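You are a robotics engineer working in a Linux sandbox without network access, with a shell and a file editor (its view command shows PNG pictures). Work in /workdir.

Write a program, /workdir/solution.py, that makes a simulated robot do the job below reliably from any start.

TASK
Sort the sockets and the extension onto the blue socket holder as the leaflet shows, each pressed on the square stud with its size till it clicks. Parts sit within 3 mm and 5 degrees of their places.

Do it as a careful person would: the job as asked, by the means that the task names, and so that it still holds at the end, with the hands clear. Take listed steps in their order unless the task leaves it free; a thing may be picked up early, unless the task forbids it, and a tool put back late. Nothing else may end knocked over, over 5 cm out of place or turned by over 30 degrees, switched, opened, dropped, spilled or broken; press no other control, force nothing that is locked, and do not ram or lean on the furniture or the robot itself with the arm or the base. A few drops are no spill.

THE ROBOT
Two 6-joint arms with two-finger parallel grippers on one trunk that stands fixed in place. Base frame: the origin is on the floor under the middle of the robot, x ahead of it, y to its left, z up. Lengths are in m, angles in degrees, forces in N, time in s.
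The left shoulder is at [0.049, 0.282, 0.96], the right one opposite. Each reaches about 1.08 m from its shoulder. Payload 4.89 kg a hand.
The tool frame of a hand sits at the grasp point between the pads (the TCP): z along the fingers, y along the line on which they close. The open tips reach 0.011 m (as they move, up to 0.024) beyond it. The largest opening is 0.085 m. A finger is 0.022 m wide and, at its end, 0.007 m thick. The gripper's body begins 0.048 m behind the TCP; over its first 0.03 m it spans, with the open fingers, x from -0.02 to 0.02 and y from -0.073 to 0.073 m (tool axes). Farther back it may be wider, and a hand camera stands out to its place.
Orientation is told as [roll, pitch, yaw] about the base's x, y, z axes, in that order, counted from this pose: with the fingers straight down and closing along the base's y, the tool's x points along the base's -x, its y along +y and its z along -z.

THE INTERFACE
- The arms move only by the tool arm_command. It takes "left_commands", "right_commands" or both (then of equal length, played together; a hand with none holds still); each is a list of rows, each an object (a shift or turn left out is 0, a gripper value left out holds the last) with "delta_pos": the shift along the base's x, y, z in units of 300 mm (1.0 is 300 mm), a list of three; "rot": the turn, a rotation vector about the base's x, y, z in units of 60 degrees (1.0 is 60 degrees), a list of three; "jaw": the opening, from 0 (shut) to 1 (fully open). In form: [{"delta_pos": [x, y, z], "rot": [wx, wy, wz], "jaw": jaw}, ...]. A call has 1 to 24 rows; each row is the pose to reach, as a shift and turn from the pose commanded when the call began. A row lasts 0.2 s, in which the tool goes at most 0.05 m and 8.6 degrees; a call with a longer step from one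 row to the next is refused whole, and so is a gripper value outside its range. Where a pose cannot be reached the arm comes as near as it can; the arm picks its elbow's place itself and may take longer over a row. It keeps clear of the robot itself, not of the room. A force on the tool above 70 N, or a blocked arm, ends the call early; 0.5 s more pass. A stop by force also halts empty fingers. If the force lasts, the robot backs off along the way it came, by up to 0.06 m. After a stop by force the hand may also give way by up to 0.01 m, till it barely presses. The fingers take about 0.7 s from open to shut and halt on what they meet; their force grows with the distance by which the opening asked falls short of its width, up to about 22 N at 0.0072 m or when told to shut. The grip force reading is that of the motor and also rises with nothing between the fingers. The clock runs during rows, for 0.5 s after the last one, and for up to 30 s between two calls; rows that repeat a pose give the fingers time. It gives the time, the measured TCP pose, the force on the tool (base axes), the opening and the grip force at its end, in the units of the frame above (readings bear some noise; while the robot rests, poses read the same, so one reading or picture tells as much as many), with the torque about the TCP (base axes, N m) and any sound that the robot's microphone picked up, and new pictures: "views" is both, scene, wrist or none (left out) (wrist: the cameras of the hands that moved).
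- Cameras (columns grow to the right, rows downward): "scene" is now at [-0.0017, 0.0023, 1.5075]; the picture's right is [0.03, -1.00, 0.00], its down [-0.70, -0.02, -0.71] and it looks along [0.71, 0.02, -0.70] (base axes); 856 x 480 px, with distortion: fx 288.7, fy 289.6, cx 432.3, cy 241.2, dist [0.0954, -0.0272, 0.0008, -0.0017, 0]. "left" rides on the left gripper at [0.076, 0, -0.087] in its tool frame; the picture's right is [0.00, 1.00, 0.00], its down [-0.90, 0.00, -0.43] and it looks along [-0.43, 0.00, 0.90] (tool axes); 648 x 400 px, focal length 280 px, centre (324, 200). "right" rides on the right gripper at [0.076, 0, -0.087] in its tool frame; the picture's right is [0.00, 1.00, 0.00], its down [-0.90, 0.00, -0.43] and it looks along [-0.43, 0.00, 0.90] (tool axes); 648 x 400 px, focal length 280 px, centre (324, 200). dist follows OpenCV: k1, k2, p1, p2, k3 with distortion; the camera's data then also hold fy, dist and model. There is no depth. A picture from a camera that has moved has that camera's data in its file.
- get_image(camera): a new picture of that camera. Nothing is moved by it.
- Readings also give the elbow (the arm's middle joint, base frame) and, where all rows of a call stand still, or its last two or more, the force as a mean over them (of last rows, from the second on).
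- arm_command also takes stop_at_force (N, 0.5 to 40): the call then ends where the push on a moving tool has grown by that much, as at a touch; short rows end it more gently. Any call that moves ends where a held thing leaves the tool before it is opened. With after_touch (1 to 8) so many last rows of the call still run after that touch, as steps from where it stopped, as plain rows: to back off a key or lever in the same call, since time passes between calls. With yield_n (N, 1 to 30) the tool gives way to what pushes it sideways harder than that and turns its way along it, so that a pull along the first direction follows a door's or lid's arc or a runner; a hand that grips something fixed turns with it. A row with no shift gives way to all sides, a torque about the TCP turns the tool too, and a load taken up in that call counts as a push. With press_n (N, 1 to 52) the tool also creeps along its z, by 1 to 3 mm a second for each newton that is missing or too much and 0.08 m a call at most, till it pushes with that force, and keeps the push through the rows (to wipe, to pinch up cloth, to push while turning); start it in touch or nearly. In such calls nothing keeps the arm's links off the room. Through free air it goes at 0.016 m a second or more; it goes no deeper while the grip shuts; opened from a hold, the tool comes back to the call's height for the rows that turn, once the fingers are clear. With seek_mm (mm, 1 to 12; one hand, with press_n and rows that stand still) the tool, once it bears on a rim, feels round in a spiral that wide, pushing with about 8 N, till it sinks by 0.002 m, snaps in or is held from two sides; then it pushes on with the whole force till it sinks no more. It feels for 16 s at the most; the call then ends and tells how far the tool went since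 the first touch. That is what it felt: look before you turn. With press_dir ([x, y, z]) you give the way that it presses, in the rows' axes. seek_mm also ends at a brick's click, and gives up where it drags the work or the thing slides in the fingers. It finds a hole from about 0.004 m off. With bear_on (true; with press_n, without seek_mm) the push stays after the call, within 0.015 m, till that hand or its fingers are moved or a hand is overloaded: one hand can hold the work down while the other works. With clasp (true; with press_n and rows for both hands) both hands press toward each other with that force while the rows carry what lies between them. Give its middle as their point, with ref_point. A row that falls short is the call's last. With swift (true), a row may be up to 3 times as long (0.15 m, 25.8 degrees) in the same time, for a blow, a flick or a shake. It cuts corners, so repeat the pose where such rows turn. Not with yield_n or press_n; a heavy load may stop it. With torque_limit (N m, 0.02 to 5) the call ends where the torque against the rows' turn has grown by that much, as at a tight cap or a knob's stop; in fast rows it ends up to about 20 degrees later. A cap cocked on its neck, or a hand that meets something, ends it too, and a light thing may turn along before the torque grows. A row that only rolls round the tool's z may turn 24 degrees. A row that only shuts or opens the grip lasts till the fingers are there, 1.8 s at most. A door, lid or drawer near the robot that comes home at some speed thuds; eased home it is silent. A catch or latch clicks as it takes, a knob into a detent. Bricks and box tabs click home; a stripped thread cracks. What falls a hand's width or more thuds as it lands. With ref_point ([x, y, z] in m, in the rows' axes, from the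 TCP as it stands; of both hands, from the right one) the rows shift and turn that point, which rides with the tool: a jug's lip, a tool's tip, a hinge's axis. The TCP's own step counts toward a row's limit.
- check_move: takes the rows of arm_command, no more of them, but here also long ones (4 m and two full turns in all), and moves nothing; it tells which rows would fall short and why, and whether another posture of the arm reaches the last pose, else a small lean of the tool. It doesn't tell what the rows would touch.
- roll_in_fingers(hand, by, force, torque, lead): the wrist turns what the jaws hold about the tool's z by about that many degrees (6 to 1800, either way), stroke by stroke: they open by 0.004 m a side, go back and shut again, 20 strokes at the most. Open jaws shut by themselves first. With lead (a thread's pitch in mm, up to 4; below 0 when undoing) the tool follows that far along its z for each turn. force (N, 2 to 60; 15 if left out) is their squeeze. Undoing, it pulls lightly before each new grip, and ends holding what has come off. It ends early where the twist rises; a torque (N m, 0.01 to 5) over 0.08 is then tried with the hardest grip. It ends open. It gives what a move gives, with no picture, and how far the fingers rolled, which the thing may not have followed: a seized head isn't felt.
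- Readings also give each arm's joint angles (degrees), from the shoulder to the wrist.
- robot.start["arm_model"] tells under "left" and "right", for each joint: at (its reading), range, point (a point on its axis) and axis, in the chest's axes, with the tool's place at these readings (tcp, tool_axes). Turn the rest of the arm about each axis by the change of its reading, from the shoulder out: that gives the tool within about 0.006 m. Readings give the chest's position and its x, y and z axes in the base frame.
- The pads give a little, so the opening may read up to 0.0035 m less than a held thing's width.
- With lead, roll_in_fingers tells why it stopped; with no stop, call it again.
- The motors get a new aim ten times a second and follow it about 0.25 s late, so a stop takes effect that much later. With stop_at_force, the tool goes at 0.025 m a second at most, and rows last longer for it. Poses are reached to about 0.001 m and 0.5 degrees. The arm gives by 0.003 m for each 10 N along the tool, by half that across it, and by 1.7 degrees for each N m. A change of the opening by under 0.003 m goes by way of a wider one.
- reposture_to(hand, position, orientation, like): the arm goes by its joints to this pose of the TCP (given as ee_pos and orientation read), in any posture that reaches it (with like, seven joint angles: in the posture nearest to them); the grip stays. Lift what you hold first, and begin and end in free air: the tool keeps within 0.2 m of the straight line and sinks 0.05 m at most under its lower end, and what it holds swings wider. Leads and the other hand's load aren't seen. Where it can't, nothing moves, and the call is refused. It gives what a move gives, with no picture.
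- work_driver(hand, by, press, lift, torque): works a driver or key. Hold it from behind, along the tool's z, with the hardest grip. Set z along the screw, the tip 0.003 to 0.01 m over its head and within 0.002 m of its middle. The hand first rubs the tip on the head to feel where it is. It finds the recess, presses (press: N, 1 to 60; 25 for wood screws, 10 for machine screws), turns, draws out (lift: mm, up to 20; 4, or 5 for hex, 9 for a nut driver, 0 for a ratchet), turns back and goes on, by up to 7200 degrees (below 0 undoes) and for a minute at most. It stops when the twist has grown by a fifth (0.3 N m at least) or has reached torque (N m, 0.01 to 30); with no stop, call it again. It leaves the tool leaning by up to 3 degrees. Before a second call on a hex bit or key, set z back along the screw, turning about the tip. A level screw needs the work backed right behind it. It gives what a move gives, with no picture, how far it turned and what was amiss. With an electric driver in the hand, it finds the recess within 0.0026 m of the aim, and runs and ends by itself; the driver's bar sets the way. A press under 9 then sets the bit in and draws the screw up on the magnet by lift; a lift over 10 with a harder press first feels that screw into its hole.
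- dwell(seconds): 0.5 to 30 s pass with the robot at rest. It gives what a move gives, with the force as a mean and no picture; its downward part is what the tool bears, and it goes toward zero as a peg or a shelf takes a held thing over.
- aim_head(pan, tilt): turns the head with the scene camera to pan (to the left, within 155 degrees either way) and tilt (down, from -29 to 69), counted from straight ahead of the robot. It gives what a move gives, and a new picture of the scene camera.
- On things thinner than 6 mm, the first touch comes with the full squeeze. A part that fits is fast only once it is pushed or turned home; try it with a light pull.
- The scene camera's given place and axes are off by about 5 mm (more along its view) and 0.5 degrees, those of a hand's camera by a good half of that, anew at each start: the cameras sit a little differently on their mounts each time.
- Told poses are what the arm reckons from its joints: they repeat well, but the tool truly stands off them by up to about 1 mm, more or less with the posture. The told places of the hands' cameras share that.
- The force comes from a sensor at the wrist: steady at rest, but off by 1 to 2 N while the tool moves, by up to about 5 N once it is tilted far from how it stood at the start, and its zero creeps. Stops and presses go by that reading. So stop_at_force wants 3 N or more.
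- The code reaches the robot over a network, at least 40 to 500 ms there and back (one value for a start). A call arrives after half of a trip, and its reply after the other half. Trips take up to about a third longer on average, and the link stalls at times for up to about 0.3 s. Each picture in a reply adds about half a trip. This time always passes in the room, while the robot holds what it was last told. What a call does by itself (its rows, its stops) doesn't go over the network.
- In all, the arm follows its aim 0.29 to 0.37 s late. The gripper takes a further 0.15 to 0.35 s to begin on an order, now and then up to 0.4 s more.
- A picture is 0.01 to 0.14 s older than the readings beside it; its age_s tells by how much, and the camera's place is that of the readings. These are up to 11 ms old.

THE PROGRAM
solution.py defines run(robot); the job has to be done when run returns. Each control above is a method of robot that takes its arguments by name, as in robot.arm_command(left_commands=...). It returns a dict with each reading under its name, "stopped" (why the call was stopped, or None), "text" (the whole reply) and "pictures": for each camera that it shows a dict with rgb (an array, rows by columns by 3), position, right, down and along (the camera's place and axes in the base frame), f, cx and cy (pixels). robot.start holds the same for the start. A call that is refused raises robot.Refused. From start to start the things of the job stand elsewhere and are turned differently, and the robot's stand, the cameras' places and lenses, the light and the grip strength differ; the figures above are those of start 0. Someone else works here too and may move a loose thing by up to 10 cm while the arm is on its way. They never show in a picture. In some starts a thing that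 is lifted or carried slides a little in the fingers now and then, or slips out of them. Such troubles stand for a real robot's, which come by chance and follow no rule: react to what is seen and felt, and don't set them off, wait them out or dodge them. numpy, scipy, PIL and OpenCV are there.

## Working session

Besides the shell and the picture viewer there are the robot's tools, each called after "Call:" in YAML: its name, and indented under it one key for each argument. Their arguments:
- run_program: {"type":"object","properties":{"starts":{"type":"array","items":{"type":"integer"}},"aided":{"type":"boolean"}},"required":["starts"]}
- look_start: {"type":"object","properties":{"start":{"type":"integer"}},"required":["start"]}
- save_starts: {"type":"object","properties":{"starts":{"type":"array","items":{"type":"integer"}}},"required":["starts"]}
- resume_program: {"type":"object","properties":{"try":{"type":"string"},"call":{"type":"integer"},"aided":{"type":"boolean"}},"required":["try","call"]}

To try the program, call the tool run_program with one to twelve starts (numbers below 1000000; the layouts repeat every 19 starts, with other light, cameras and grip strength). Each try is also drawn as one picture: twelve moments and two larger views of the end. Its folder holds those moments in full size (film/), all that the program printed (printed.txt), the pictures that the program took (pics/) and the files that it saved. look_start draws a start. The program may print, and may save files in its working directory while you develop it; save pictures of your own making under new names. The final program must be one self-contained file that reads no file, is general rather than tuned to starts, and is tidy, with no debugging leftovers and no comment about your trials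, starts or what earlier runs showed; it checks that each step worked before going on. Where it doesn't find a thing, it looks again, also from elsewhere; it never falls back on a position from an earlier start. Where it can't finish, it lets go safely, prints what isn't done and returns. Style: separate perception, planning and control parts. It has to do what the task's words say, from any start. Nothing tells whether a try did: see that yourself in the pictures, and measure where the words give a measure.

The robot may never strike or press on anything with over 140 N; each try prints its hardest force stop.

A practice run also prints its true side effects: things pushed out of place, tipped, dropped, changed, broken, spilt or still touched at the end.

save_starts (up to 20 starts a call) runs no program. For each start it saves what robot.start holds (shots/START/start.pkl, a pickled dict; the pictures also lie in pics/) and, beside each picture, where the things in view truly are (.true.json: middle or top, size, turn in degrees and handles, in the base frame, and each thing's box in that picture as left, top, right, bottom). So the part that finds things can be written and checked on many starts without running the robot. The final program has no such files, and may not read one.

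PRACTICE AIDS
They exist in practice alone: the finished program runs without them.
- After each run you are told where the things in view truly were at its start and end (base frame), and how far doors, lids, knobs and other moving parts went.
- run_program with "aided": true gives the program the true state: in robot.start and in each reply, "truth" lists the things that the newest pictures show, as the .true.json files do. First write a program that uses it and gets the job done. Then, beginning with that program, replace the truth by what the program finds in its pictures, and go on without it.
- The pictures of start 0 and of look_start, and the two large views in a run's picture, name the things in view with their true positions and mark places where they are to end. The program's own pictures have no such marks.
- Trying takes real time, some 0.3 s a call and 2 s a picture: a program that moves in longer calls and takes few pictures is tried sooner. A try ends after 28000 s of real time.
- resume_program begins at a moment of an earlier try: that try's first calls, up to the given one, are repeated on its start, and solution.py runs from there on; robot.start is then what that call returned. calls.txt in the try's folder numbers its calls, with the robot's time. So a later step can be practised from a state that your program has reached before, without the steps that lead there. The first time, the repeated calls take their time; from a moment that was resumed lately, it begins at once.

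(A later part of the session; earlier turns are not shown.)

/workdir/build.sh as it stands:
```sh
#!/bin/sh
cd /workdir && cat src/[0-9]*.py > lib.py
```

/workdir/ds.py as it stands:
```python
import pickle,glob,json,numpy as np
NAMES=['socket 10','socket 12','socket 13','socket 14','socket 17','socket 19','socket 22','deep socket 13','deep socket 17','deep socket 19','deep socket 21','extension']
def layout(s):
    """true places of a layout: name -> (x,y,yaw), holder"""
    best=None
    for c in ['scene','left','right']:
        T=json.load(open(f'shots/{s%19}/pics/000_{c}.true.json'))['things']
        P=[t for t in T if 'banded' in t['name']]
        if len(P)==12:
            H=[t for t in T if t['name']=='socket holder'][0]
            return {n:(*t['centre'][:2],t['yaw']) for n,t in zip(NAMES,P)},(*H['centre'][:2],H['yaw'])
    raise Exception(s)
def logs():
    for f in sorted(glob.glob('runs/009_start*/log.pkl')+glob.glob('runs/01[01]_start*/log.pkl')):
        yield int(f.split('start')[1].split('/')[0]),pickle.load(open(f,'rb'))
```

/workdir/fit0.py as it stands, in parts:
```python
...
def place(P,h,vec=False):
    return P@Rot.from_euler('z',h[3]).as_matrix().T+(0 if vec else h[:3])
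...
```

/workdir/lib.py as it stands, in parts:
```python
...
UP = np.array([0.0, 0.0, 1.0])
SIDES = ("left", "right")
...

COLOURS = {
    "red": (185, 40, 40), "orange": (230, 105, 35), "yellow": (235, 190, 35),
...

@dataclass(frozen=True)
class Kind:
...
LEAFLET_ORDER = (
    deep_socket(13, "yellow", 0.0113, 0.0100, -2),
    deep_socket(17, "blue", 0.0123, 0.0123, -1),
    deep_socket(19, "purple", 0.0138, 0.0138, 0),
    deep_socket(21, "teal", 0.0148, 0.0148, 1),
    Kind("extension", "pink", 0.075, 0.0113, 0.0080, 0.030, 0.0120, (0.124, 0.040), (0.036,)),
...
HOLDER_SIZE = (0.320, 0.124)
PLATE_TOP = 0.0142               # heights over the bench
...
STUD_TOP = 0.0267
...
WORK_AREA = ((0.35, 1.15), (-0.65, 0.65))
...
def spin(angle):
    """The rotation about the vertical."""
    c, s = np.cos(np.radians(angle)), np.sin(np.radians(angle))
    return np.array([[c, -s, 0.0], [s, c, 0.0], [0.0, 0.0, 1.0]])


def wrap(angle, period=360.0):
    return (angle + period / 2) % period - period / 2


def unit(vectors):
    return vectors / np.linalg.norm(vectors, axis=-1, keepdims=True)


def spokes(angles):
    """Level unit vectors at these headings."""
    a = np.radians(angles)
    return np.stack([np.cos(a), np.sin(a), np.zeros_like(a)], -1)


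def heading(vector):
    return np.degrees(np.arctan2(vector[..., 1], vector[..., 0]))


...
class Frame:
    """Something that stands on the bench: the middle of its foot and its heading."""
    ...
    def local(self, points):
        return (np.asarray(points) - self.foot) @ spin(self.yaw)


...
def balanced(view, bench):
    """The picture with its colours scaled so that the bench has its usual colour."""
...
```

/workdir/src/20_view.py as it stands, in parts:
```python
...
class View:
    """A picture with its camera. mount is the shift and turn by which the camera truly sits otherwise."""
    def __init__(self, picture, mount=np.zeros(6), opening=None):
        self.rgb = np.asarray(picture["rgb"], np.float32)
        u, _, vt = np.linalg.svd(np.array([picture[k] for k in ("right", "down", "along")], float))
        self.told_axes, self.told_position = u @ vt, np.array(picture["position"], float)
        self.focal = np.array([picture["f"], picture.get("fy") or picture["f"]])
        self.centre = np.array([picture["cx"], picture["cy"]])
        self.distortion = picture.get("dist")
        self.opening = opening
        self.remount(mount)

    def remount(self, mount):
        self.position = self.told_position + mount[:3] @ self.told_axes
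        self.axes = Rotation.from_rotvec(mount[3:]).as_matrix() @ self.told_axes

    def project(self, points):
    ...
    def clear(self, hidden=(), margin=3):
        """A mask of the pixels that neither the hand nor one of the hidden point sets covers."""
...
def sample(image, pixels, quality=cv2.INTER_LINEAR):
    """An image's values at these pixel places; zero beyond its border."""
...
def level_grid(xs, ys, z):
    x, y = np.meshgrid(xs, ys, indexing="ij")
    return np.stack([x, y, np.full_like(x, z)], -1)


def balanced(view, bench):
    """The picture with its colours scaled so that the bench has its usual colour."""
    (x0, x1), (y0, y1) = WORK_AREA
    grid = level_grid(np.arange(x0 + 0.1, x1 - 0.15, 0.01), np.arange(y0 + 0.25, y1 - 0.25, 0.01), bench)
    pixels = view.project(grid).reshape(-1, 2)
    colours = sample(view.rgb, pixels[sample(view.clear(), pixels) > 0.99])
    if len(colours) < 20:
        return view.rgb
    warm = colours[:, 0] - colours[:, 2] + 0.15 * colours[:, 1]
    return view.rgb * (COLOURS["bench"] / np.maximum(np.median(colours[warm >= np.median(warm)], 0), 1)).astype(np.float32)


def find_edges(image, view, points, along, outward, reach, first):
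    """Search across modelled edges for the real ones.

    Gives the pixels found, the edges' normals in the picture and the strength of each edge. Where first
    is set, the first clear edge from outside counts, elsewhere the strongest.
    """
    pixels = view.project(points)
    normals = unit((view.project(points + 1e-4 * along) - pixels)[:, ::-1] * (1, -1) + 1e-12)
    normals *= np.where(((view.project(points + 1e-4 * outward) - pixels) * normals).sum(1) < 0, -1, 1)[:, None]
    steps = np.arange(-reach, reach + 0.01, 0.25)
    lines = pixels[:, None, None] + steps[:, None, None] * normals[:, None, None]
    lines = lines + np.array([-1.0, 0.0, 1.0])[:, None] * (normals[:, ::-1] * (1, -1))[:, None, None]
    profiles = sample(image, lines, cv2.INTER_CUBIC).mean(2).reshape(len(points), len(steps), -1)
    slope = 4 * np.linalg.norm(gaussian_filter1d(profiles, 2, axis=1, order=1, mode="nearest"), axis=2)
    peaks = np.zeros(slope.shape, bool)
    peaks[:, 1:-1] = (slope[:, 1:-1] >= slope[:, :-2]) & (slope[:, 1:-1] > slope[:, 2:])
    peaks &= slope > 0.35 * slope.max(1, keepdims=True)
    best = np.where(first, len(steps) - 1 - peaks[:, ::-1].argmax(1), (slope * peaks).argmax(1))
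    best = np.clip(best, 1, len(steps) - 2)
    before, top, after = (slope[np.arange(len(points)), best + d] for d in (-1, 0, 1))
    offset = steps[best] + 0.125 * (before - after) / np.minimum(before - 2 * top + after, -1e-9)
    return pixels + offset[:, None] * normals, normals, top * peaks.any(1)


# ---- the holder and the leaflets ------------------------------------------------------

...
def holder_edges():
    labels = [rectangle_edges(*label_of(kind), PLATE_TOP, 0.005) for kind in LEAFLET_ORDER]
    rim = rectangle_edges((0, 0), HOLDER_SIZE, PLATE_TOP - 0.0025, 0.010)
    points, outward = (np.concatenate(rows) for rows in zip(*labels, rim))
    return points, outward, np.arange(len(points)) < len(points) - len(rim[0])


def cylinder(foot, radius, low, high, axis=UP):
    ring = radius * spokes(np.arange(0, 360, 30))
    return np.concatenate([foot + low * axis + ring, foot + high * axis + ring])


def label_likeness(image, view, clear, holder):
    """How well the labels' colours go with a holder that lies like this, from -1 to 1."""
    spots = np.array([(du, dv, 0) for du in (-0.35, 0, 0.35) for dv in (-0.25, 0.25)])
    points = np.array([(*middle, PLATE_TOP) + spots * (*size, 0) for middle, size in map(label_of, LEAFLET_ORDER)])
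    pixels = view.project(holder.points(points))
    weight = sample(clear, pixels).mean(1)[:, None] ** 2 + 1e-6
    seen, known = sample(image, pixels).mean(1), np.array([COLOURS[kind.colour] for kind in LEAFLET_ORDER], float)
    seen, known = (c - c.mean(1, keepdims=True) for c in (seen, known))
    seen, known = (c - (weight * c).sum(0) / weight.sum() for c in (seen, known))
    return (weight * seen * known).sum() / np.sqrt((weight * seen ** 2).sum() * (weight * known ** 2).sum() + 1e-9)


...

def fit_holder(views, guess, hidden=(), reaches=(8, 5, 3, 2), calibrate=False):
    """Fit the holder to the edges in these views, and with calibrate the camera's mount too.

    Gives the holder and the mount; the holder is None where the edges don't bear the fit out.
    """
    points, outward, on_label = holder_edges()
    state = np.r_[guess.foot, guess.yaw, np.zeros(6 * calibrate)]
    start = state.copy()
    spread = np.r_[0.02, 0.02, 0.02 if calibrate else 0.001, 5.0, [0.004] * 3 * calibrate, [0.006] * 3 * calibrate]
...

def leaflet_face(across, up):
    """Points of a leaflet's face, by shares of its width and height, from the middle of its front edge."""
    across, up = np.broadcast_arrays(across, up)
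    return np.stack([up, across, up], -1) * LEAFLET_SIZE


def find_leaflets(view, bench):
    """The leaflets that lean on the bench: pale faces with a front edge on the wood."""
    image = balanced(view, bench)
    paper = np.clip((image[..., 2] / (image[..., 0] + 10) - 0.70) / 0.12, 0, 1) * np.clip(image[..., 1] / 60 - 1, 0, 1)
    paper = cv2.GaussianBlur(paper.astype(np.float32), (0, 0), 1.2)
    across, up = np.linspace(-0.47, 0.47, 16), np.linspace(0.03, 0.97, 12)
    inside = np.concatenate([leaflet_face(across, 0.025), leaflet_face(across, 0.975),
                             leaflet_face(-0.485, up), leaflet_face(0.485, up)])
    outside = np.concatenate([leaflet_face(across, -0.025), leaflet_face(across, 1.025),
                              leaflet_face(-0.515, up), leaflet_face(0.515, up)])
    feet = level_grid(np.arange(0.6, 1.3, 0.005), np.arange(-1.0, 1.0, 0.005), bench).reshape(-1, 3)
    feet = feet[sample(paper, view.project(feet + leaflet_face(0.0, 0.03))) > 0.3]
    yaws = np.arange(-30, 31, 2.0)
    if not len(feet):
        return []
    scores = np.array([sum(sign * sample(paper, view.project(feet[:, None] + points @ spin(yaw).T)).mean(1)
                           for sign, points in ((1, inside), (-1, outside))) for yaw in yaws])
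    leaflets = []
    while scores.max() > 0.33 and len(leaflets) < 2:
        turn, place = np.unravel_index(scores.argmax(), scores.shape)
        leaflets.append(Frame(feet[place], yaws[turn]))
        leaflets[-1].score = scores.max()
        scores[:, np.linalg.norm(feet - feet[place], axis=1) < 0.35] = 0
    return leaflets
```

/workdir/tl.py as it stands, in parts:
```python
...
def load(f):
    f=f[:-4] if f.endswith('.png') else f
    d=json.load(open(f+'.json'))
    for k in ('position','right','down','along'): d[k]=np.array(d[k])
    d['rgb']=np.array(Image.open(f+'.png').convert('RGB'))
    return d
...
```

View /workdir/pics/a.png

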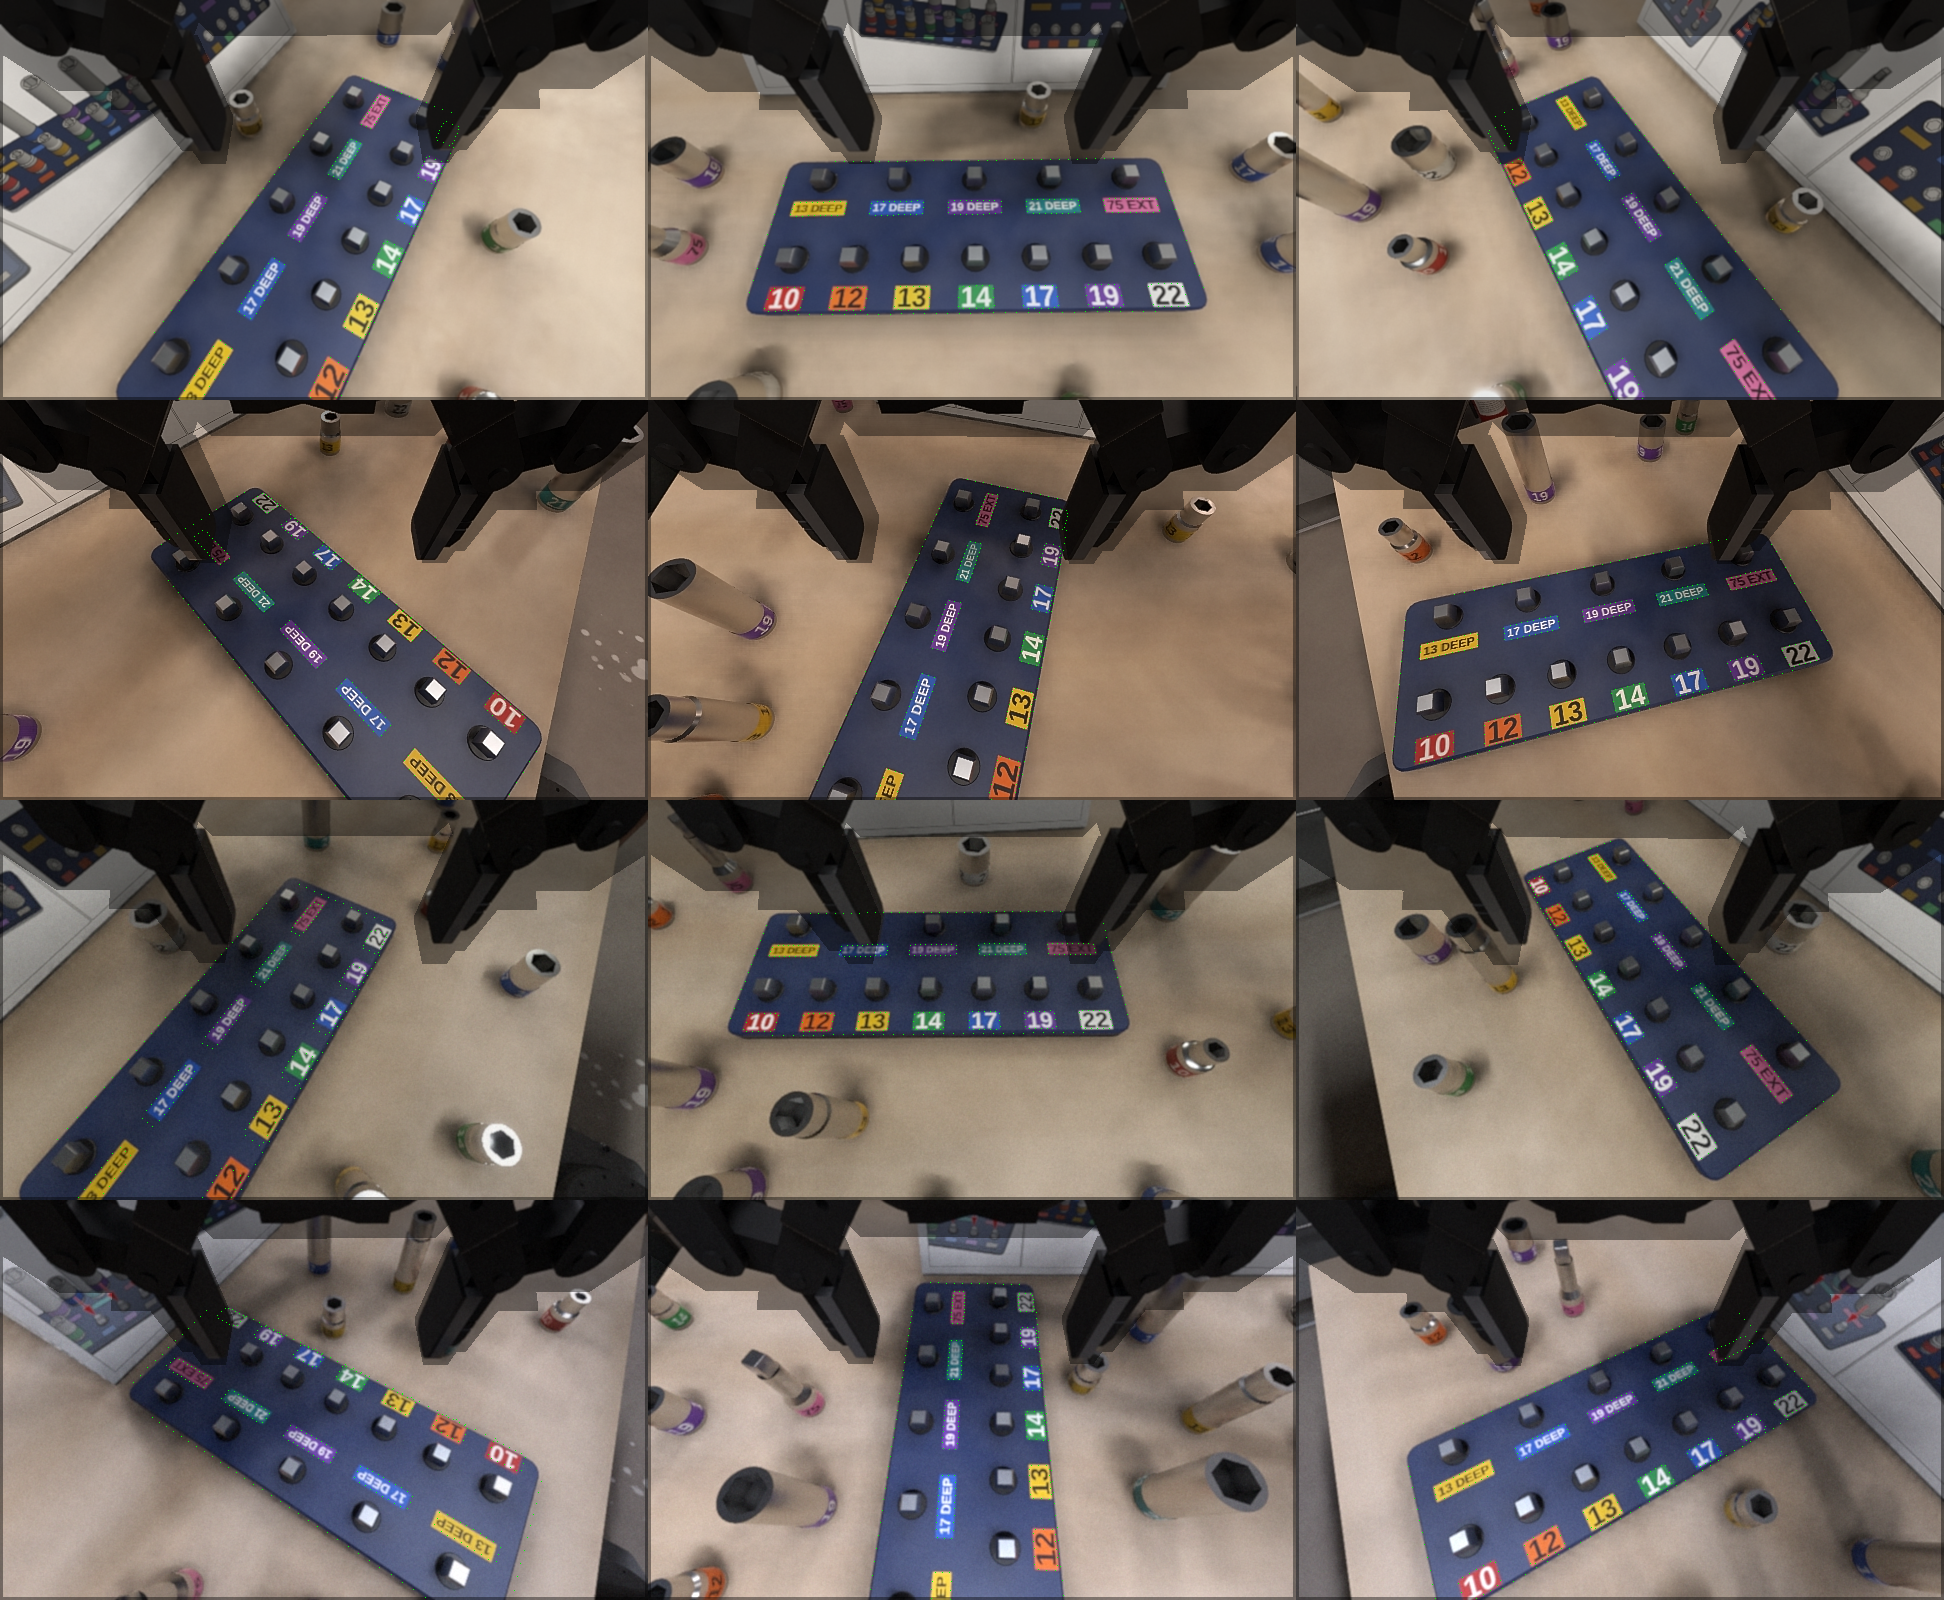

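```bash
cd /workdir && python - <<'EOF'
import re
s=open('src/20_view.py').read()
a=s.index('def fit_holder'); b=s.index('def leaflet_face')
s=s[:a]+'''def settle(gaps, state, start, spread, scale):
    """The state that closes most of the gaps (pixels) and stays within about spread of start."""
    def misses(shares):
        return np.r_[np.arcsinh(gaps(start + shares * spread) / scale) * scale, 0.3 * shares]

    return start + least_squares(misses, (state - start) / spread, diff_step=1e-4, xtol=1e-4, ftol=1e-5).x * spread


def fit_holder(views, guess, hidden=(), reaches=(8, 5, 3, 2), calibrate=False):
    """Fit the holder to the edges in these views, and with calibrate the camera's mount too.

    Gives the holder and the mount; the holder is None where the edges don't bear the fit out.
    """
    points, outward, on_label = holder_edges()
    spread = [0.02, 0.02, 0.02 if calibrate else 0.001, 5.0, 0.5, 0.5]
    if calibrate:
        spread += [0.003] * 3 + [0.005] * 3 + [0.0002] * 3 * len(views)
    start = np.r_[guess.foot, guess.yaw, np.zeros(len(spread) - 4)]

    def placed(state):
        for view, play in zip(views, state[12:].reshape(-1, 3)):
            view.remount(state[6:12] + np.r_[play, 0, 0, 0])
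        return Frame(state[:3], state[3])

    def gaps(state):
        world, blur = placed(state).points(points), np.where(on_label, state[4], state[5])
        return np.concatenate([((view.project(world[used]) - pixels) * normals).sum(1) + blur[used]
                               for view, (used, pixels, normals) in zip(views, found)])

    state = start
    for reach in reaches:
        holder, found, expected = placed(state), [], 0
        world, out = holder.points(points), outward @ spin(holder.yaw).T
        studs = [cylinder(holder.points([*kind.stud, 0]), 0.008, PLATE_TOP, STUD_TOP) for kind in LEAFLET_ORDER]
        for view in views:
            shown = sample(view.clear([*hidden, *studs], margin=2), view.project(world)) > 0.99
            shown &= on_label | (((view.position - world) * out).sum(1) < -0.02)
            shown &= np.linalg.norm(world - view.position, axis=1) < 0.4
            pixels, normals, strength = find_edges(view.rgb**GAMMA*100**(1-GAMMA), view, world, np.cross(out, UP), out, reach, on_label)
            used = shown & (strength > 4)
            found.append((used, pixels[used], normals[used]))
            expected += shown.sum()
        state = settle(gaps, state, start, np.array(spread), max(0.2, reach / 5 - 0.2))
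    agreed = (np.abs(gaps(state)) < 0.7).sum()
    fit_holder.info = (int(agreed), int(expected), round(float(np.median(np.abs(gaps(state)))),2), state[4:6].round(2), round(float(np.abs(np.r_[0,state[12:]]).max()*1e3),2))
    return (placed(state) if agreed >= max(30, 0.6 * expected) else None), state[6:12]

GAMMA=1.0

'''+s[b:]
open('src/20_view.py','w').write(s)
EOF
./build.sh; cat > t1.py <<'EOF'
import lib
from lib import *
from ds import *
import time,sys
np.set_printoptions(precision=2,suppress=True,linewidth=200)
CAL={}
for s,log in logs():
    P,H=layout(s); t0=time.time()
    for side in SIDES:
      for G in ((1.0,) if len(sys.argv)>1 else (.5,1.,2.)):
        if len(sys.argv)==1 and (s not in (20,21,25,30) or side=='left'): continue
        lib.GAMMA=G
        V=[View(r['pictures'][side],opening=.085) for tag,sd,ok,r in log['views'] if tag=='calib' and sd==side]
        V+=[View(r['pictures'][side],opening=.085) for tag,sd,ok,r in log['views'] if tag=='survey' and sd==side][3:5]
        g=Frame(np.array([*H[:2],.74]),H[2]); t0=time.time()
        f,m=fit_holder(V,g,calibrate=True,reaches=(8,5,3,2,2))
        print(s,side[0],G,f and ((f.foot-[*H[:2],.74])*1e3,round(wrap(f.yaw-H[2]),2)),m[:3]*1e3,np.degrees(m[3:]),fit_holder.info,round(time.time()-t0,1))
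        CAL[s,side]=(f and (f.foot,f.yaw),m)
pickle.dump(CAL,open('cal.pkl','wb'))
EOF
python t1.py 2>&1 | sed 's/np.float64//g; s/np.int64//g; s/array//g'
```

```text
20 r 0.5 (([-0.11, -0.02,  1.1 ]), (0.01)) [ 0.71 -1.13  4.42] [ 0.26 -0.12 -0.54] (1051, 1165, 0.13, ([ 0.49, -0.37]), 0.21) 0.5
20 r 1.0 (([-0.1 , -0.02,  1.12]), (0.02)) [ 0.72 -1.09  4.4 ] [ 0.25 -0.12 -0.53] (1041, 1165, 0.11, ([ 0.39, -0.24]), 0.19) 0.4
20 r 2.0 (([-0.09, -0.02,  1.05]), (0.01)) [ 0.7  -1.08  4.46] [ 0.24 -0.12 -0.54] (1023, 1164, 0.09, ([ 0.17, -0.02]), 0.18) 0.4
21 r 0.5 (([-1.22, -0.19,  0.95]), (-0.43)) [-4.08  2.33  1.23] [0.08 0.21 0.  ] (1017, 1130, 0.07, ([ 0.15, -0.04]), 0.15) 0.5
21 r 1.0 (([-1.22, -0.18,  0.91]), (-0.43)) [-4.07  2.33  1.27] [0.08 0.21 0.01] (1011, 1130, 0.07, ([ 0.13, -0.01]), 0.14) 0.4
21 r 2.0 (([-1.22, -0.17,  0.89]), (-0.43)) [-4.06  2.34  1.27] [0.07 0.21 0.  ] (987, 1130, 0.07, ([0.06, 0.05]), 0.14) 0.4
25 r 0.5 (([-0.15,  0.15,  0.43]), (0.09)) [ 3.31 -4.45 -0.63] [ 0.03  0.05 -0.15] (1010, 1157, 0.17, ([ 0.52, -0.38]), 0.2) 0.3
25 r 1.0 (([-0.14,  0.16,  0.42]), (0.09)) [ 3.33 -4.44 -0.64] [ 0.03  0.06 -0.14] (996, 1157, 0.14, ([ 0.41, -0.23]), 0.19) 0.3
25 r 2.0 (([-0.13,  0.17,  0.51]), (0.1)) [ 3.35 -4.37 -0.74] [ 0.03  0.06 -0.14] (960, 1157, 0.13, ([0.18, 0.02]), 0.18) 0.4
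30 r 0.5 (([-0.09,  0.63,  0.35]), (-0.19)) [ 0.05  0.2  -4.85] [ 0.23 -0.19  0.25] (947, 1135, 0.19, ([ 0.53, -0.26]), 0.19) 0.4
30 r 1.0 (([-0.09,  0.62,  0.27]), (-0.18)) [ 0.09  0.21 -4.78] [ 0.22 -0.18  0.26] (934, 1135, 0.16, ([ 0.42, -0.14]), 0.19) 0.4
30 r 2.0 (([-0.1 ,  0.63, -0.06]), (-0.15)) [ 0.11  0.13 -4.49] [ 0.21 -0.18  0.29] (914, 1135, 0.15, ([0.19, 0.08]), 0.18) 0.3
```

```bash
cd /workdir && python - <<'EOF'
s=open('src/20_view.py').read()
a=s.index('def find_edges'); b=s.index('# ---- the holder')
s=s[:a]+'''def find_edges(view, points, along, outward, reach, first=False):
    """Search across modelled edges for the real ones.

    Gives the pixels found, the edges' normals in the picture and each edge's strength. Where first
    is set, the first clear edge from outside counts, elsewhere the strongest.
    """
    pixels = view.project(points)
    tangents = unit(view.project(points + 1e-4 * along) - pixels + 1e-12)
    normals = tangents[:, ::-1] * (1, -1)
    normals *= np.where(((view.project(points + 1e-4 * outward) - pixels) * normals).sum(1) < 0, -1, 1)[:, None]
    steps = np.arange(-reach, reach + 0.01, 0.25)
    lines = pixels[:, None] + steps[:, None] * normals[:, None]
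    light = np.mean([sample(view.light, lines + side * tangents[:, None], cv2.INTER_CUBIC) for side in (-1, 0, 1)], 0)
    slope = np.linalg.norm(gaussian_filter1d(light, 2, axis=1, order=1, mode="nearest"), axis=2)
    peaks = np.zeros(slope.shape, bool)
    peaks[:, 1:-1] = (slope[:, 1:-1] >= slope[:, :-2]) & (slope[:, 1:-1] > slope[:, 2:])
    strength = 460 * peaks * slope / (np.abs(light).max(2) + 0.002) ** 0.55
    distinct = strength > 0.35 * strength.max(1, keepdims=True)
    best = np.where(first, len(steps) - 1 - distinct[:, ::-1].argmax(1), strength.argmax(1))
    best, rows = np.clip(best, 1, len(steps) - 2), np.arange(len(points))
    before, top, after = (slope[rows, best + d] for d in (-1, 0, 1))
    offset = steps[best] + np.clip(0.125 * (before - after) / np.minimum(before - 2 * top + after, -1e-12), -0.2, 0.2)
    return pixels + offset[:, None] * normals, normals, strength[rows, best]


'''+s[b:]
s=s.replace("find_edges(view.rgb**GAMMA*100**(1-GAMMA), view, world","find_edges(view, world").replace("GAMMA=1.0\n\n","")
s=s.replace('''        u, _, vt = np.linalg.svd''','''        self.light = (self.rgb / 255) ** 2.2
        u, _, vt = np.linalg.svd''')
open('src/20_view.py','w').write(s)
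EOF
./build.sh; python t1.py all 2>&1 | sed 's/np.float64//g; s/np.int64//g; s/array//g'
```

```text
19 l 1.0 (([-0.41,  0.71,  0.8 ]), (-0.17)) [-0.54 -2.23 -0.45] [ 0.14 -0.34  0.14] (983, 1132, 0.1, ([0.1 , 0.06]), 0.17) 0.3
19 r 1.0 (([ 0.25, -0.27, -0.48]), (-0.15)) [-2.88 -1.57 -2.22] [ 0.12 -0.18 -0.13] (981, 1091, 0.09, ([0.06, 0.03]), 0.22) 0.3
20 l 1.0 (([-0.12, -1.43,  1.74]), (-0.03)) [-0.44  3.02  1.77] [-0.03 -0.38 -0.04] (952, 1105, 0.1, ([0.15, 0.02]), 0.11) 0.3
20 r 1.0 (([-0.09, -0.03,  1.02]), (0.02)) [ 0.69 -1.09  4.49] [ 0.24 -0.13 -0.54] (1020, 1164, 0.09, ([0.13, 0.02]), 0.18) 0.4
21 l 1.0 (([ 0.6 , -0.18,  0.73]), (-0.47)) [-0.89  1.42  1.39] [ 0.1   0.03 -0.35] (903, 1122, 0.1, ([0.15, 0.02]), 0.24) 0.5
21 r 1.0 (([-1.22, -0.18,  0.72]), (-0.4)) [-4.09  2.26  1.43] [0.07 0.2  0.02] (992, 1132, 0.08, ([0.05, 0.06]), 0.13) 0.5
22 l 1.0 (([0.51, 0.27, 0.12]), (-0.47)) [-0.35  1.09  0.18] [-0.08 -0.07  0.05] (1023, 1160, 0.11, ([0.15, 0.05]), 0.23) 0.4
22 r 1.0 (([-0.46, -0.63,  1.83]), (-0.52)) [-0.01  1.49 -1.52] [-0.04 -0.    0.06] (1078, 1153, 0.09, ([0.08, 0.05]), 0.17) 0.4
23 l 1.0 (([-0.38, -0.  , -0.27]), (-0.29)) [-1.97 -1.59  0.03] [ 0.08 -0.13 -0.26] (1053, 1148, 0.09, ([0.08, 0.03]), 0.16) 0.3
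23 r 1.0 (([0.62, 0.56, 2.86]), (-0.41)) [ 2.21 -0.21  7.42] [ 0.35 -0.33 -0.3 ] (1087, 1154, 0.09, ([0.04, 0.06]), 0.19) 0.3
24 l 1.0 (([0.68, 0.28, 0.48]), (-0.2)) [ 0.84 -1.33  1.41] [-0.11 -0.05  0.09] (1052, 1146, 0.09, ([0.11, 0.07]), 0.14) 0.4
24 r 1.0 (([ 0.11, -0.32, -0.36]), (-0.07)) [-1.42  0.41  1.76] [-0.32 -0.09 -0.01] (962, 1135, 0.11, ([0.15, 0.06]), 0.18) 0.4
25 l 1.0 (([-0.28, -1.23, -0.54]), (-0.08)) [-0.26  0.56  5.16] [-0.21 -0.12  0.34] (1024, 1157, 0.1, ([0.12, 0.05]), 0.15) 0.4
25 r 1.0 (([-0.13,  0.18,  0.49]), (0.1)) [ 3.35 -4.38 -0.72] [ 0.03  0.06 -0.14] (956, 1157, 0.13, ([0.14, 0.06]), 0.18) 0.3
26 l 1.0 (([ 1.24, -0.29,  0.06]), (0.02)) [ 1.5  -0.01 -2.34] [-0.05  0.08 -0.39] (1093, 1160, 0.09, ([0.04, 0.03]), 0.13) 0.3
26 r 1.0 (([0.34, 0.08, 1.26]), (-0.09)) [1.72 1.83 1.98] [0.23 0.18 0.12] (1023, 1147, 0.1, ([0.08, 0.04]), 0.24) 0.3
27 l 1.0 (([-0.06, -0.53,  0.9 ]), (0.49)) [-1.53 -0.92 -0.05] [-0.12  0.12  0.37] (1077, 1202, 0.08, ([0.07, 0.06]), 0.3) 0.3
27 r 1.0 (([0.3 , 0.2 , 1.61]), (0.34)) [-2.71 -4.22 -3.98] [-0.13 -0.25 -0.03] (1019, 1184, 0.11, ([0.13, 0.05]), 0.23) 0.3
28 l 1.0 (([-1.36, -0.3 , -0.53]), (-0.51)) [ 2.88  0.46 -2.3 ] [ 0.09  0.35 -0.15] (1063, 1159, 0.09, ([0.06, 0.01]), 0.2) 0.2
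28 r 1.0 (([-0.26, -0.38, -0.85]), (-0.39)) [-1.87  1.79  2.92] [-0.06 -0.26 -0.45] (1058, 1155, 0.09, ([0.07, 0.03]), 0.17) 0.2
29 l 1.0 (([-1.25,  0.98, -1.12]), (-0.34)) [-0.61 -1.49  1.05] [0.17 0.17 0.2 ] (1002, 1163, 0.1, ([0.14, 0.02]), 0.14) 0.3
29 r 1.0 (([-0.11, -0.36, -0.42]), (-0.29)) [-2.02 -0.7   2.62] [-0.09 -0.09 -0.07] (1018, 1160, 0.09, ([ 0.12, -0.  ]), 0.15) 0.3
30 l 1.0 (([-2.04,  0.19,  0.15]), (-0.21)) [ 0.99 -0.57 -0.87] [-0.18  0.3  -0.02] (957, 1135, 0.13, ([0.11, 0.03]), 0.19) 0.3
30 r 1.0 (([-0.1 ,  0.62, -0.16]), (-0.14)) [ 0.08  0.1  -4.38] [ 0.2  -0.19  0.3 ] (909, 1135, 0.15, ([0.15, 0.12]), 0.17) 0.3
31 l 1.0 (([-0.25,  0.47,  0.28]), (-0.3)) [ 1.3  -1.1   1.73] [-0.47  0.08 -0.11] (1082, 1199, 0.09, ([0.09, 0.04]), 0.22) 0.3
31 r 1.0 (([0.97, 1.43, 0.74]), (-0.25)) [ 0.3  -0.02  0.24] [-0.19 -0.23  0.17] (1054, 1130, 0.08, ([0.08, 0.02]), 0.17) 0.3
```

```bash
cd /workdir && cat > t3.py <<'EOF'
from lib import *
from ds import *
import collections
np.set_printoptions(precision=2,suppress=True,linewidth=200)
CAL=pickle.load(open('cal.pkl','rb'))
D=collections.defaultdict(list); W=[]
for s,log in logs():
    P,H=layout(s)
    for tag,side,ok,r in log['views']:
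        v=View(r['pictures'][side],CAL[s,side][1],opening=r[side+'_gripper_width']); im=balanced(v,.74)
        for k in LEAFLET_ORDER:
            f=np.array([*P[k.name][:2],.74]); d=v.position-f
            if np.linalg.norm(d)>.36 or np.hypot(*d[:2])/d[2]<.35: continue
            others=[cylinder(np.array([*P[o.name][:2],.74]),o.radius,0,o.height) for o in LEAFLET_ORDER if o is not k and np.linalg.norm(v.position[:2]-P[o.name][:2])<np.hypot(*d[:2])]
            pts=(f+k.radius*spokes(heading(d)+np.linspace(-55,55,9)))[:,None]+np.array([.007,.010,.013])[:,None]*UP
            q=v.project(pts)
            if sample(v.clear(others),q).min()<1: continue
            c=sample(im,q).reshape(-1,3)
            D[k.colour].append(c)
            if k.corners==6:
                D['hex'].append(sample(im,v.project(f+k.height*UP+k.flats*.3*spokes(np.arange(0,360,45)))))
            D['chrome'].append(sample(im,v.project(f+(k.height-.008)*UP+k.top_radius*spokes(heading(d)+np.linspace(-55,55,9)))))
            D['bench'].append(sample(im,v.project(f+(k.radius+.005)*spokes(heading(d)+np.linspace(-55,55,9)))))
pickle.dump(dict(D),open('cols.pkl','wb'))
img=np.full((900,900,3),255,np.uint8)
for n,L in D.items():
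    A=np.concatenate(L); u=np.log(A+8); a=u[:,0]-u[:,1]; b=u[:,2]-u[:,1]
    print(n,len(L),np.median(A,0),'lum',np.percentile(A.max(1),[2,10,50,90,98]))
    for x,y,c in list(zip(a,b,A))[::2]: cv2.circle(img,(int(400+x*260),int(350-y*260)),1,tuple(int(t) for t in np.clip(c,0,255)[::-1]),-1)
cv2.imwrite('pics/a.png',img)
EOF
python t3.py
```

```text
purple 139 [90.97 69.39 83.99] lum [ 41.34  59.08  93.79 136.35 162.22]
hex 685 [30.27 28.12 25.23] lum [  0.     2.54  30.28  72.09 123.96]
chrome 737 [130.53 110.58  88.27] lum [  0.    82.59 130.53 157.22 170.44]
bench 737 [152.82 131.81 107.86] lum [ 80.07 102.88 152.82 182.67 196.09]
pink 52 [115.29  63.47  69.74] lum [ 55.68  74.84 115.29 157.12 180.66]
green 58 [76.47 89.26 57.97] lum [ 48.98  63.14  89.95 124.83 148.62]
yellow 132 [114.95  87.8   32.76] lum [ 50.35  70.54 114.95 156.34 175.  ]
orange 65 [121.    65.1   33.23] lum [ 60.44  82.   121.   158.65 175.39]
blue 123 [59.31 62.08 82.37] lum [ 40.08  52.13  83.63 118.45 137.4 ]
teal 49 [62.01 79.71 69.97] lum [ 43.05  56.03  79.85 118.8  140.29]
red 61 [110.16  63.65  51.28] lum [ 62.56  74.79 110.16 142.38 162.3 ]
white 58 [113.45 100.8   85.78] lum [ 50.88  70.7  113.45 156.05 173.51]
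```

View /workdir/pics/a.png

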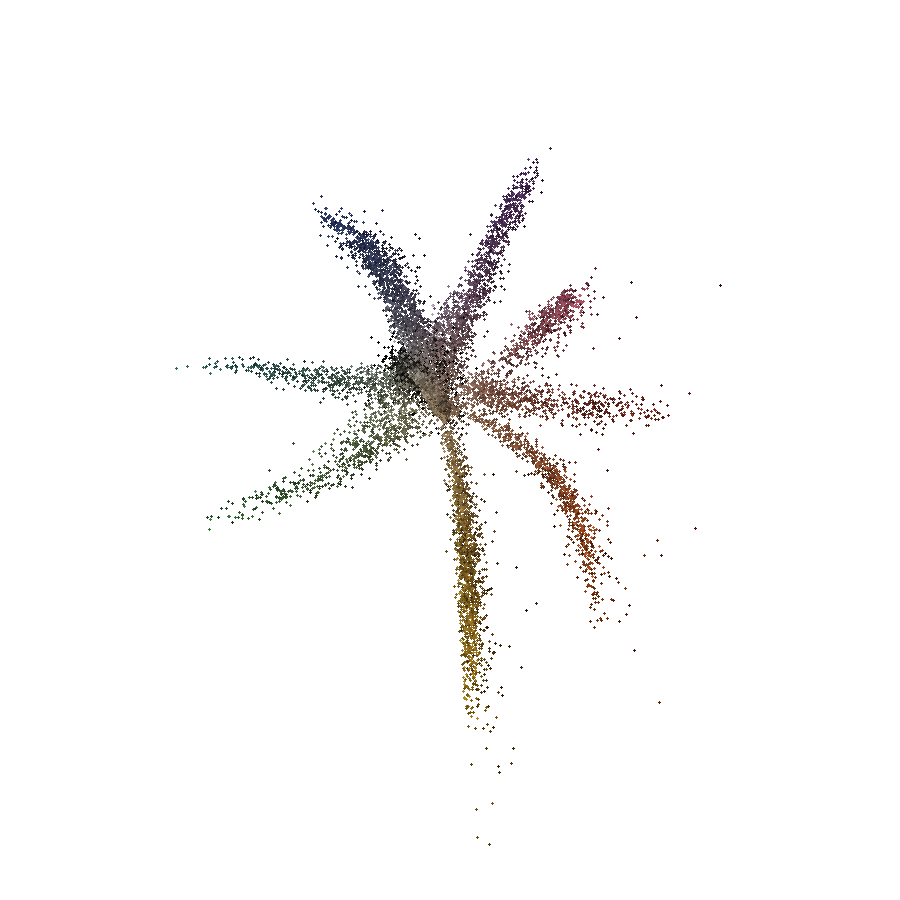

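```bash
cd /workdir && python - <<'EOF'
s=open('src/10_things.py').read()
a=s.index('COLOURS = {'); b=s.index('@dataclass(frozen=True)')
s=s[:a]+'''# Hues of the bands and labels, as angles round the bench's own colour; white has none.
HUES = {"red": -4, "orange": -36, "yellow": -82, "green": -151, "teal": 172, "blue": 116, "purple": 67, "pink": 36}


'''+s[b:]
open('src/10_things.py','w').write(s)
s=open('src/20_view.py').read()
a=s.index('def balanced'); b=s.index('def find_edges')
s=s[:a]+'''class Tints:
    """A view's colours, measured against the bench's so that the light's cast drops out."""

    def __init__(self, view, bench):
        self.view, self.clear = view, view.clear()
        (x0, x1), (y0, y1) = WORK_AREA
        grid = level_grid(np.arange(x0 + 0.1, x1 - 0.15, 0.005), np.arange(y0 + 0.2, y1 - 0.2, 0.005), bench)
        pixels = view.project(grid).reshape(-1, 2)
        colours = sample(view.rgb, pixels[sample(self.clear, pixels) > 0.99])
        if len(colours) < 20:
            colours = view.rgb.reshape(-1, 3)
        woodiness = colours[:, 0] - colours[:, 2] + 0.15 * colours[:, 1]
        wood = np.median(colours[woodiness >= np.percentile(woodiness, 65)], 0)
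        relative = cv2.GaussianBlur(view.rgb, (0, 0), 0.7) / np.maximum(wood, 1)
        logs = np.log(relative + 0.05)
        self.brightness = relative.max(2)
        self.chroma = logs[..., [0, 2]] - logs[..., [1]]
        self.hue = heading(self.chroma)
        self.vivid = np.clip((np.linalg.norm(self.chroma, axis=2) - 0.12) / 0.2, 0, 1)

    def likeness(self, colour):
        """How much each pixel has this colour, from 0 to 1."""
        if colour not in HUES:
            return 1 - self.vivid
        return self.vivid * np.clip(2 - np.abs(wrap(self.hue - HUES[colour])) / 13, 0, 1)


'''+s[b:]
a=s.index('def label_likeness'); b=s.index('def settle')
s=s[:a]+'''def label_likeness(tints, clear, holder):
    """How well the labels' colours go with a holder that lies like this, from -1 to 1."""
    kinds = [kind for kind in LEAFLET_ORDER if kind.colour in HUES]
    spots = np.array([(du, dv, 0) for du in (-0.35, 0, 0.35) for dv in (-0.25, 0.25)])
    points = np.array([(*middle, PLATE_TOP) + spots * (*size, 0) for middle, size in map(label_of, kinds)])
    pixels = tints.view.project(holder.points(points))
    weight = sample(clear, pixels).mean(1)[:, None] ** 2 + 1e-6
    seen, known = sample(tints.chroma, pixels).mean(1), spokes([HUES[kind.colour] for kind in kinds])[:, :2]
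    seen, known = (c - (weight * c).sum(0) / weight.sum() for c in (seen, known))
    return (weight * seen * known).sum() / np.sqrt((weight * seen ** 2).sum() * (weight * known ** 2).sum() + 1e-9)


def find_holder(view, heights, hidden=()):
    """Search a picture for the holder, on benches of these heights; None if it isn't there."""
    cell, half = 0.004, 48
    tints, clear = Tints(view, np.mean(heights)), view.clear(hidden)
    plate = np.clip((tints.chroma[..., 1] - tints.chroma[..., 0] - 0.45) / 0.25, -1, 1) * clear
    xs, ys = (np.arange(low - 0.15, high + 0.15, cell) for low, high in WORK_AREA)
    offsets = level_grid(*[np.arange(-half, half + 1) * cell] * 2, 0.0)
    yaws = np.arange(0, 180, 3.0)
    templates = []
    for yaw in yaws:
        beyond = (np.abs((offsets @ spin(yaw))[..., :2]) - np.array(HOLDER_SIZE) / 2).max(-1)
        templates.append((np.clip(-beyond / cell, -1, 1) * (beyond < 0.02)).astype(np.float32))
    best_score, best = 0.0, None
    for z in heights:
        above = sample(plate, view.project(level_grid(xs, ys, z + PLATE_TOP / 2)))
        for yaw, template in zip(yaws, templates):
            scores = cv2.matchTemplate(above, template, cv2.TM_CCORR) / np.abs(template).sum()
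            i, j = np.unravel_index(scores.argmax(), scores.shape)
            if scores[i, j] > best_score:
                best_score, best = scores[i, j], Frame(np.array([xs[i + half], ys[j + half], z]), yaw)
    if best_score < 0.2:
        return None
    ways = [best, Frame(best.foot, best.yaw - 180)]
    likeness = [label_likeness(tints, clear, way) for way in ways]
    find_holder.info=(round(float(best_score),2),np.round(likeness,2))
    return ways[np.argmax(likeness)] if max(likeness) > 0.4 else None


'''+s[b:]
s=s.replace('''    image = balanced(view, bench)
    paper = np.clip((image[..., 2] / (image[..., 0] + 10) - 0.70) / 0.12, 0, 1) * np.clip(image[..., 1] / 60 - 1, 0, 1)
    paper = cv2.GaussianBlur(paper.astype(np.float32), (0, 0), 1.2)
''','''    tints = Tints(view, bench)
    paleness = np.clip((tints.chroma[..., 1] - tints.chroma[..., 0] - 0.04) / 0.14, 0, 1)
    paper = cv2.GaussianBlur(paleness * np.clip(tints.brightness / 0.35 - 1, 0, 1), (0, 0), 1.0)
''')
s=s.replace("5.0, 0.5, 0.5]","5.0]").replace("[0.003] * 3 + [0.005] * 3","[0.004] * 3 + [0.005] * 3").replace("state[12:]","state[10:]").replace("state[6:12]","state[4:10]")
s=s.replace("world, blur = placed(state).points(points), np.where(on_label, state[4], state[5])","world = placed(state).points(points)").replace(" + blur[used]","").replace(" state[4:6].round(2),","")
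open('src/20_view.py','w').write(s)
EOF
cat > src/30_parts.py <<'EOF'


# ---- the parts ------------------------------------------------------------------------

def sighting(tints, likeness, kind, feet):
    """How much a view shows this kind of part at each of these feet, and how well it sees there."""
    view = tints.view
    toward = view.position - feet
    facing = heading(toward)[:, None]
    distance = np.linalg.norm(toward, axis=1)
    slant = np.hypot(toward[:, 0], toward[:, 1]) / distance

    def ring(image, radius, heights, angles):
        points = feet[:, None, None] + radius * spokes(facing + angles)[:, None] + np.array(heights)[:, None, None] * UP
        return sample(image, view.project(points)).reshape(len(feet), -1)

    front, all_round = np.linspace(-70, 70, 7), np.arange(0, 360, 45)
    band = ring(likeness, kind.radius, (0.006, 0.010, 0.014), front).mean(1)
    if kind.colour in HUES:
        beside = np.hstack([ring(likeness, kind.radius + 0.005, (0.003,), front * 1.3),
                            ring(likeness, kind.radius, (0.024,), front[1:-1])])
        score = np.clip((band - 0.8 * beside.mean(1)) / 0.7, 0, None)
    else:
        score = band * np.clip(ring(tints.brightness, kind.radius, (0.010,), front).mean(1) / 0.4, 0, 1)
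    if kind.corners == 6:
        hollow = np.median(ring(tints.brightness, 0.32 * kind.flats, (kind.height,), all_round), 1)
        rim = np.maximum(*(ring(tints.brightness, kind.top_radius + d, (kind.height,), all_round) for d in (-0.002, 0.003)))
        contrast = np.log((np.percentile(rim, 20, axis=1) + 0.1) / (hollow + 0.1))
        score *= (0.25 if kind.colour in HUES else 0) + 0.75 * np.tanh(np.maximum(contrast, 0) / 0.6)
    shown = np.hstack([ring(tints.clear, kind.radius, (0.003, kind.height), front[::3])]).min(1)
    return score, shown * np.clip((0.50 - distance) / 0.2, 0, 1) * np.clip((slant - 0.12) / 0.2, 0, 1)


def part_scores(looks, kind, feet):
    """The views' joint evidence for this kind of part at each of these feet, and its weight."""
    total, weight = np.zeros(len(feet)), np.zeros(len(feet))
    for tints in looks if len(feet) else ():
        score, seen = sighting(tints, tints.likeness(kind.colour), kind, feet)
        total += score * seen
        weight += seen
    return total / (weight + 0.25), weight


def likely_feet(looks, kind, grid):
    """The feet of the grid at which some view shows the band's colour, or for a white band a dark top."""
    total, weight = np.zeros(len(grid)), np.zeros(len(grid))
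    for tints in looks:
        toward = tints.view.position - grid
        near = np.flatnonzero(np.linalg.norm(toward, axis=1) < 0.5)
        if kind.colour in HUES:
            image = cv2.blur(tints.likeness(kind.colour), (5, 3))
            pixels = tints.view.project(grid[near] + 0.8 * kind.radius * unit(toward[near] * (1, 1, 0)) + 0.01 * UP)
        else:
            dark = np.clip(2 - tints.brightness / 0.25, 0, 1)
            image = np.maximum(cv2.blur(dark, (5, 5)) - cv2.blur(dark, (61, 61)), 0)
            pixels = tints.view.project(grid[near] + kind.height * UP)
        seen = sample(tints.clear, pixels) if len(near) else 0
        total[near] += seen * sample(image, pixels) if len(near) else 0
        weight[near] += seen
    return grid[total > 0.3 * weight + 0.01]


def find_part(looks, kind, grid):
    """The best few places for this kind of part on the grid of feet: (score, foot), the best first."""
    feet = likely_feet(looks, kind, grid)
    scores, _ = part_scores(looks, kind, feet)
    places = []
    while len(places) < 3 and len(feet) and scores.max() > 0.15:
        foot = feet[scores.argmax()]
        close = foot + level_grid(*[np.arange(-3, 4) * 0.001] * 2, 0.0).reshape(-1, 3)
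        fine, _ = part_scores(looks, kind, close)
        places.append((fine.max(), close[fine.argmax()]))
        scores[np.linalg.norm(feet - foot, axis=1) < 0.02] = 0
    return sorted(places, key=lambda place: -place[0])
EOF
./build.sh; cat > t4.py <<'EOF'
from lib import *
from ds import *
import time
np.set_printoptions(precision=2,suppress=True,linewidth=200)
CAL=pickle.load(open('cal.pkl','rb'))
for s,log in logs():
    P,H=layout(s); t0=time.time()
    looks=[Tints(View(r['pictures'][side],CAL[s,side][1],opening=r[side+'_gripper_width']),.74) for tag,side,ok,r in log['views'] if tag=='survey']
    grid=level_grid(*[np.arange(a,b,.003) for a,b in WORK_AREA],.74).reshape(-1,3)
    hold=Frame(np.array([*H[:2],.74]),H[2]); grid=grid[(np.abs(hold.local(grid)[:,:2])-np.array(HOLDER_SIZE)/2).max(1)>.005]
    out=[]
    for k in LEAFLET_ORDER:
        pl=find_part(looks,k,grid); t=np.array([*P[k.name][:2],.74])
        good=[(sc,np.linalg.norm(f-t)*1e3) for sc,f in pl if np.linalg.norm(f-t)<.008]; bad=[sc for sc,f in pl if np.linalg.norm(f-t)>=.008]
        out.append('%s%02d/%02d/%.0f'%('!' if not good or (bad and bad[0]>good[0][0]) else ' ',100*(good[0][0] if good else 0),100*(bad[0] if bad else 0),good[0][1] if good else 9))
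    print(s,' '.join(out),round(time.time()-t0,1))
EOF
python t4.py
```

```text
19  112/29/1  56/21/1  60/00/1  72/00/1  101/20/0  94/00/1  75/19/0  116/29/0  62/00/0  88/25/1  61/20/1  61/46/3 4.0
20  97/31/2  84/41/0  61/00/1  36/00/1  99/59/1  61/00/1  99/20/1  100/31/1  58/00/1  77/33/1  47/17/1  58/47/2 4.0
21  88/30/1  62/23/1  63/22/1  52/00/2  67/19/1  91/00/1  106/17/1  119/34/1  59/00/2  90/21/2  77/17/1  58/50/3 3.6
22  104/29/1  88/18/1  77/17/1  62/00/1  106/32/1  79/00/0  96/24/0  111/27/1  49/15/1  99/28/1  62/23/1  62/39/1 4.2
23  106/30/1  73/61/1  63/00/1  79/00/2  87/00/3  81/00/1  99/31/0  111/27/1  65/00/2  101/34/0  54/17/2  63/51/1 4.3
24  104/20/1  52/21/0  58/16/0  44/00/0  90/31/0  79/00/0  109/19/0  90/35/1  73/00/1  62/20/1  56/18/1  60/44/2 4.4
25  100/28/1  79/21/0  66/19/1  59/00/0  109/35/2  85/16/0  94/18/1  106/28/0  71/00/0  85/28/1  74/18/2  63/52/1 4.8
26  114/27/0  87/43/1  80/21/1  70/00/0  82/57/1  77/16/1  101/22/1  110/59/0  89/00/1  72/34/1  64/23/1  63/48/2 4.7
27  68/30/1  88/20/2  58/22/0  63/00/2  96/00/0  73/00/0  109/22/0  110/34/0  59/00/1  83/28/0  87/21/1  64/49/1 4.9
28  107/27/1  56/19/2  76/18/2  60/00/1  91/26/1  75/17/1  109/22/1  95/28/1  57/00/2  77/28/2  72/27/1  64/49/2 5.1
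29  101/23/1  73/20/1  45/17/4  51/00/1  99/28/3  65/15/1  89/17/3  95/30/0  72/00/0  79/21/1  66/00/2  62/45/1 5.5
30  100/28/0  88/26/1  70/16/2  55/00/2  96/44/2  59/00/1  95/23/2  93/27/1  78/00/2  87/31/1  66/28/3  61/46/2 4.8
31  80/25/2  93/17/1  60/17/1  75/00/1  99/00/1  92/18/1  110/32/1  100/27/1  64/00/1  76/33/1  63/00/1  59/43/3 3.7
```

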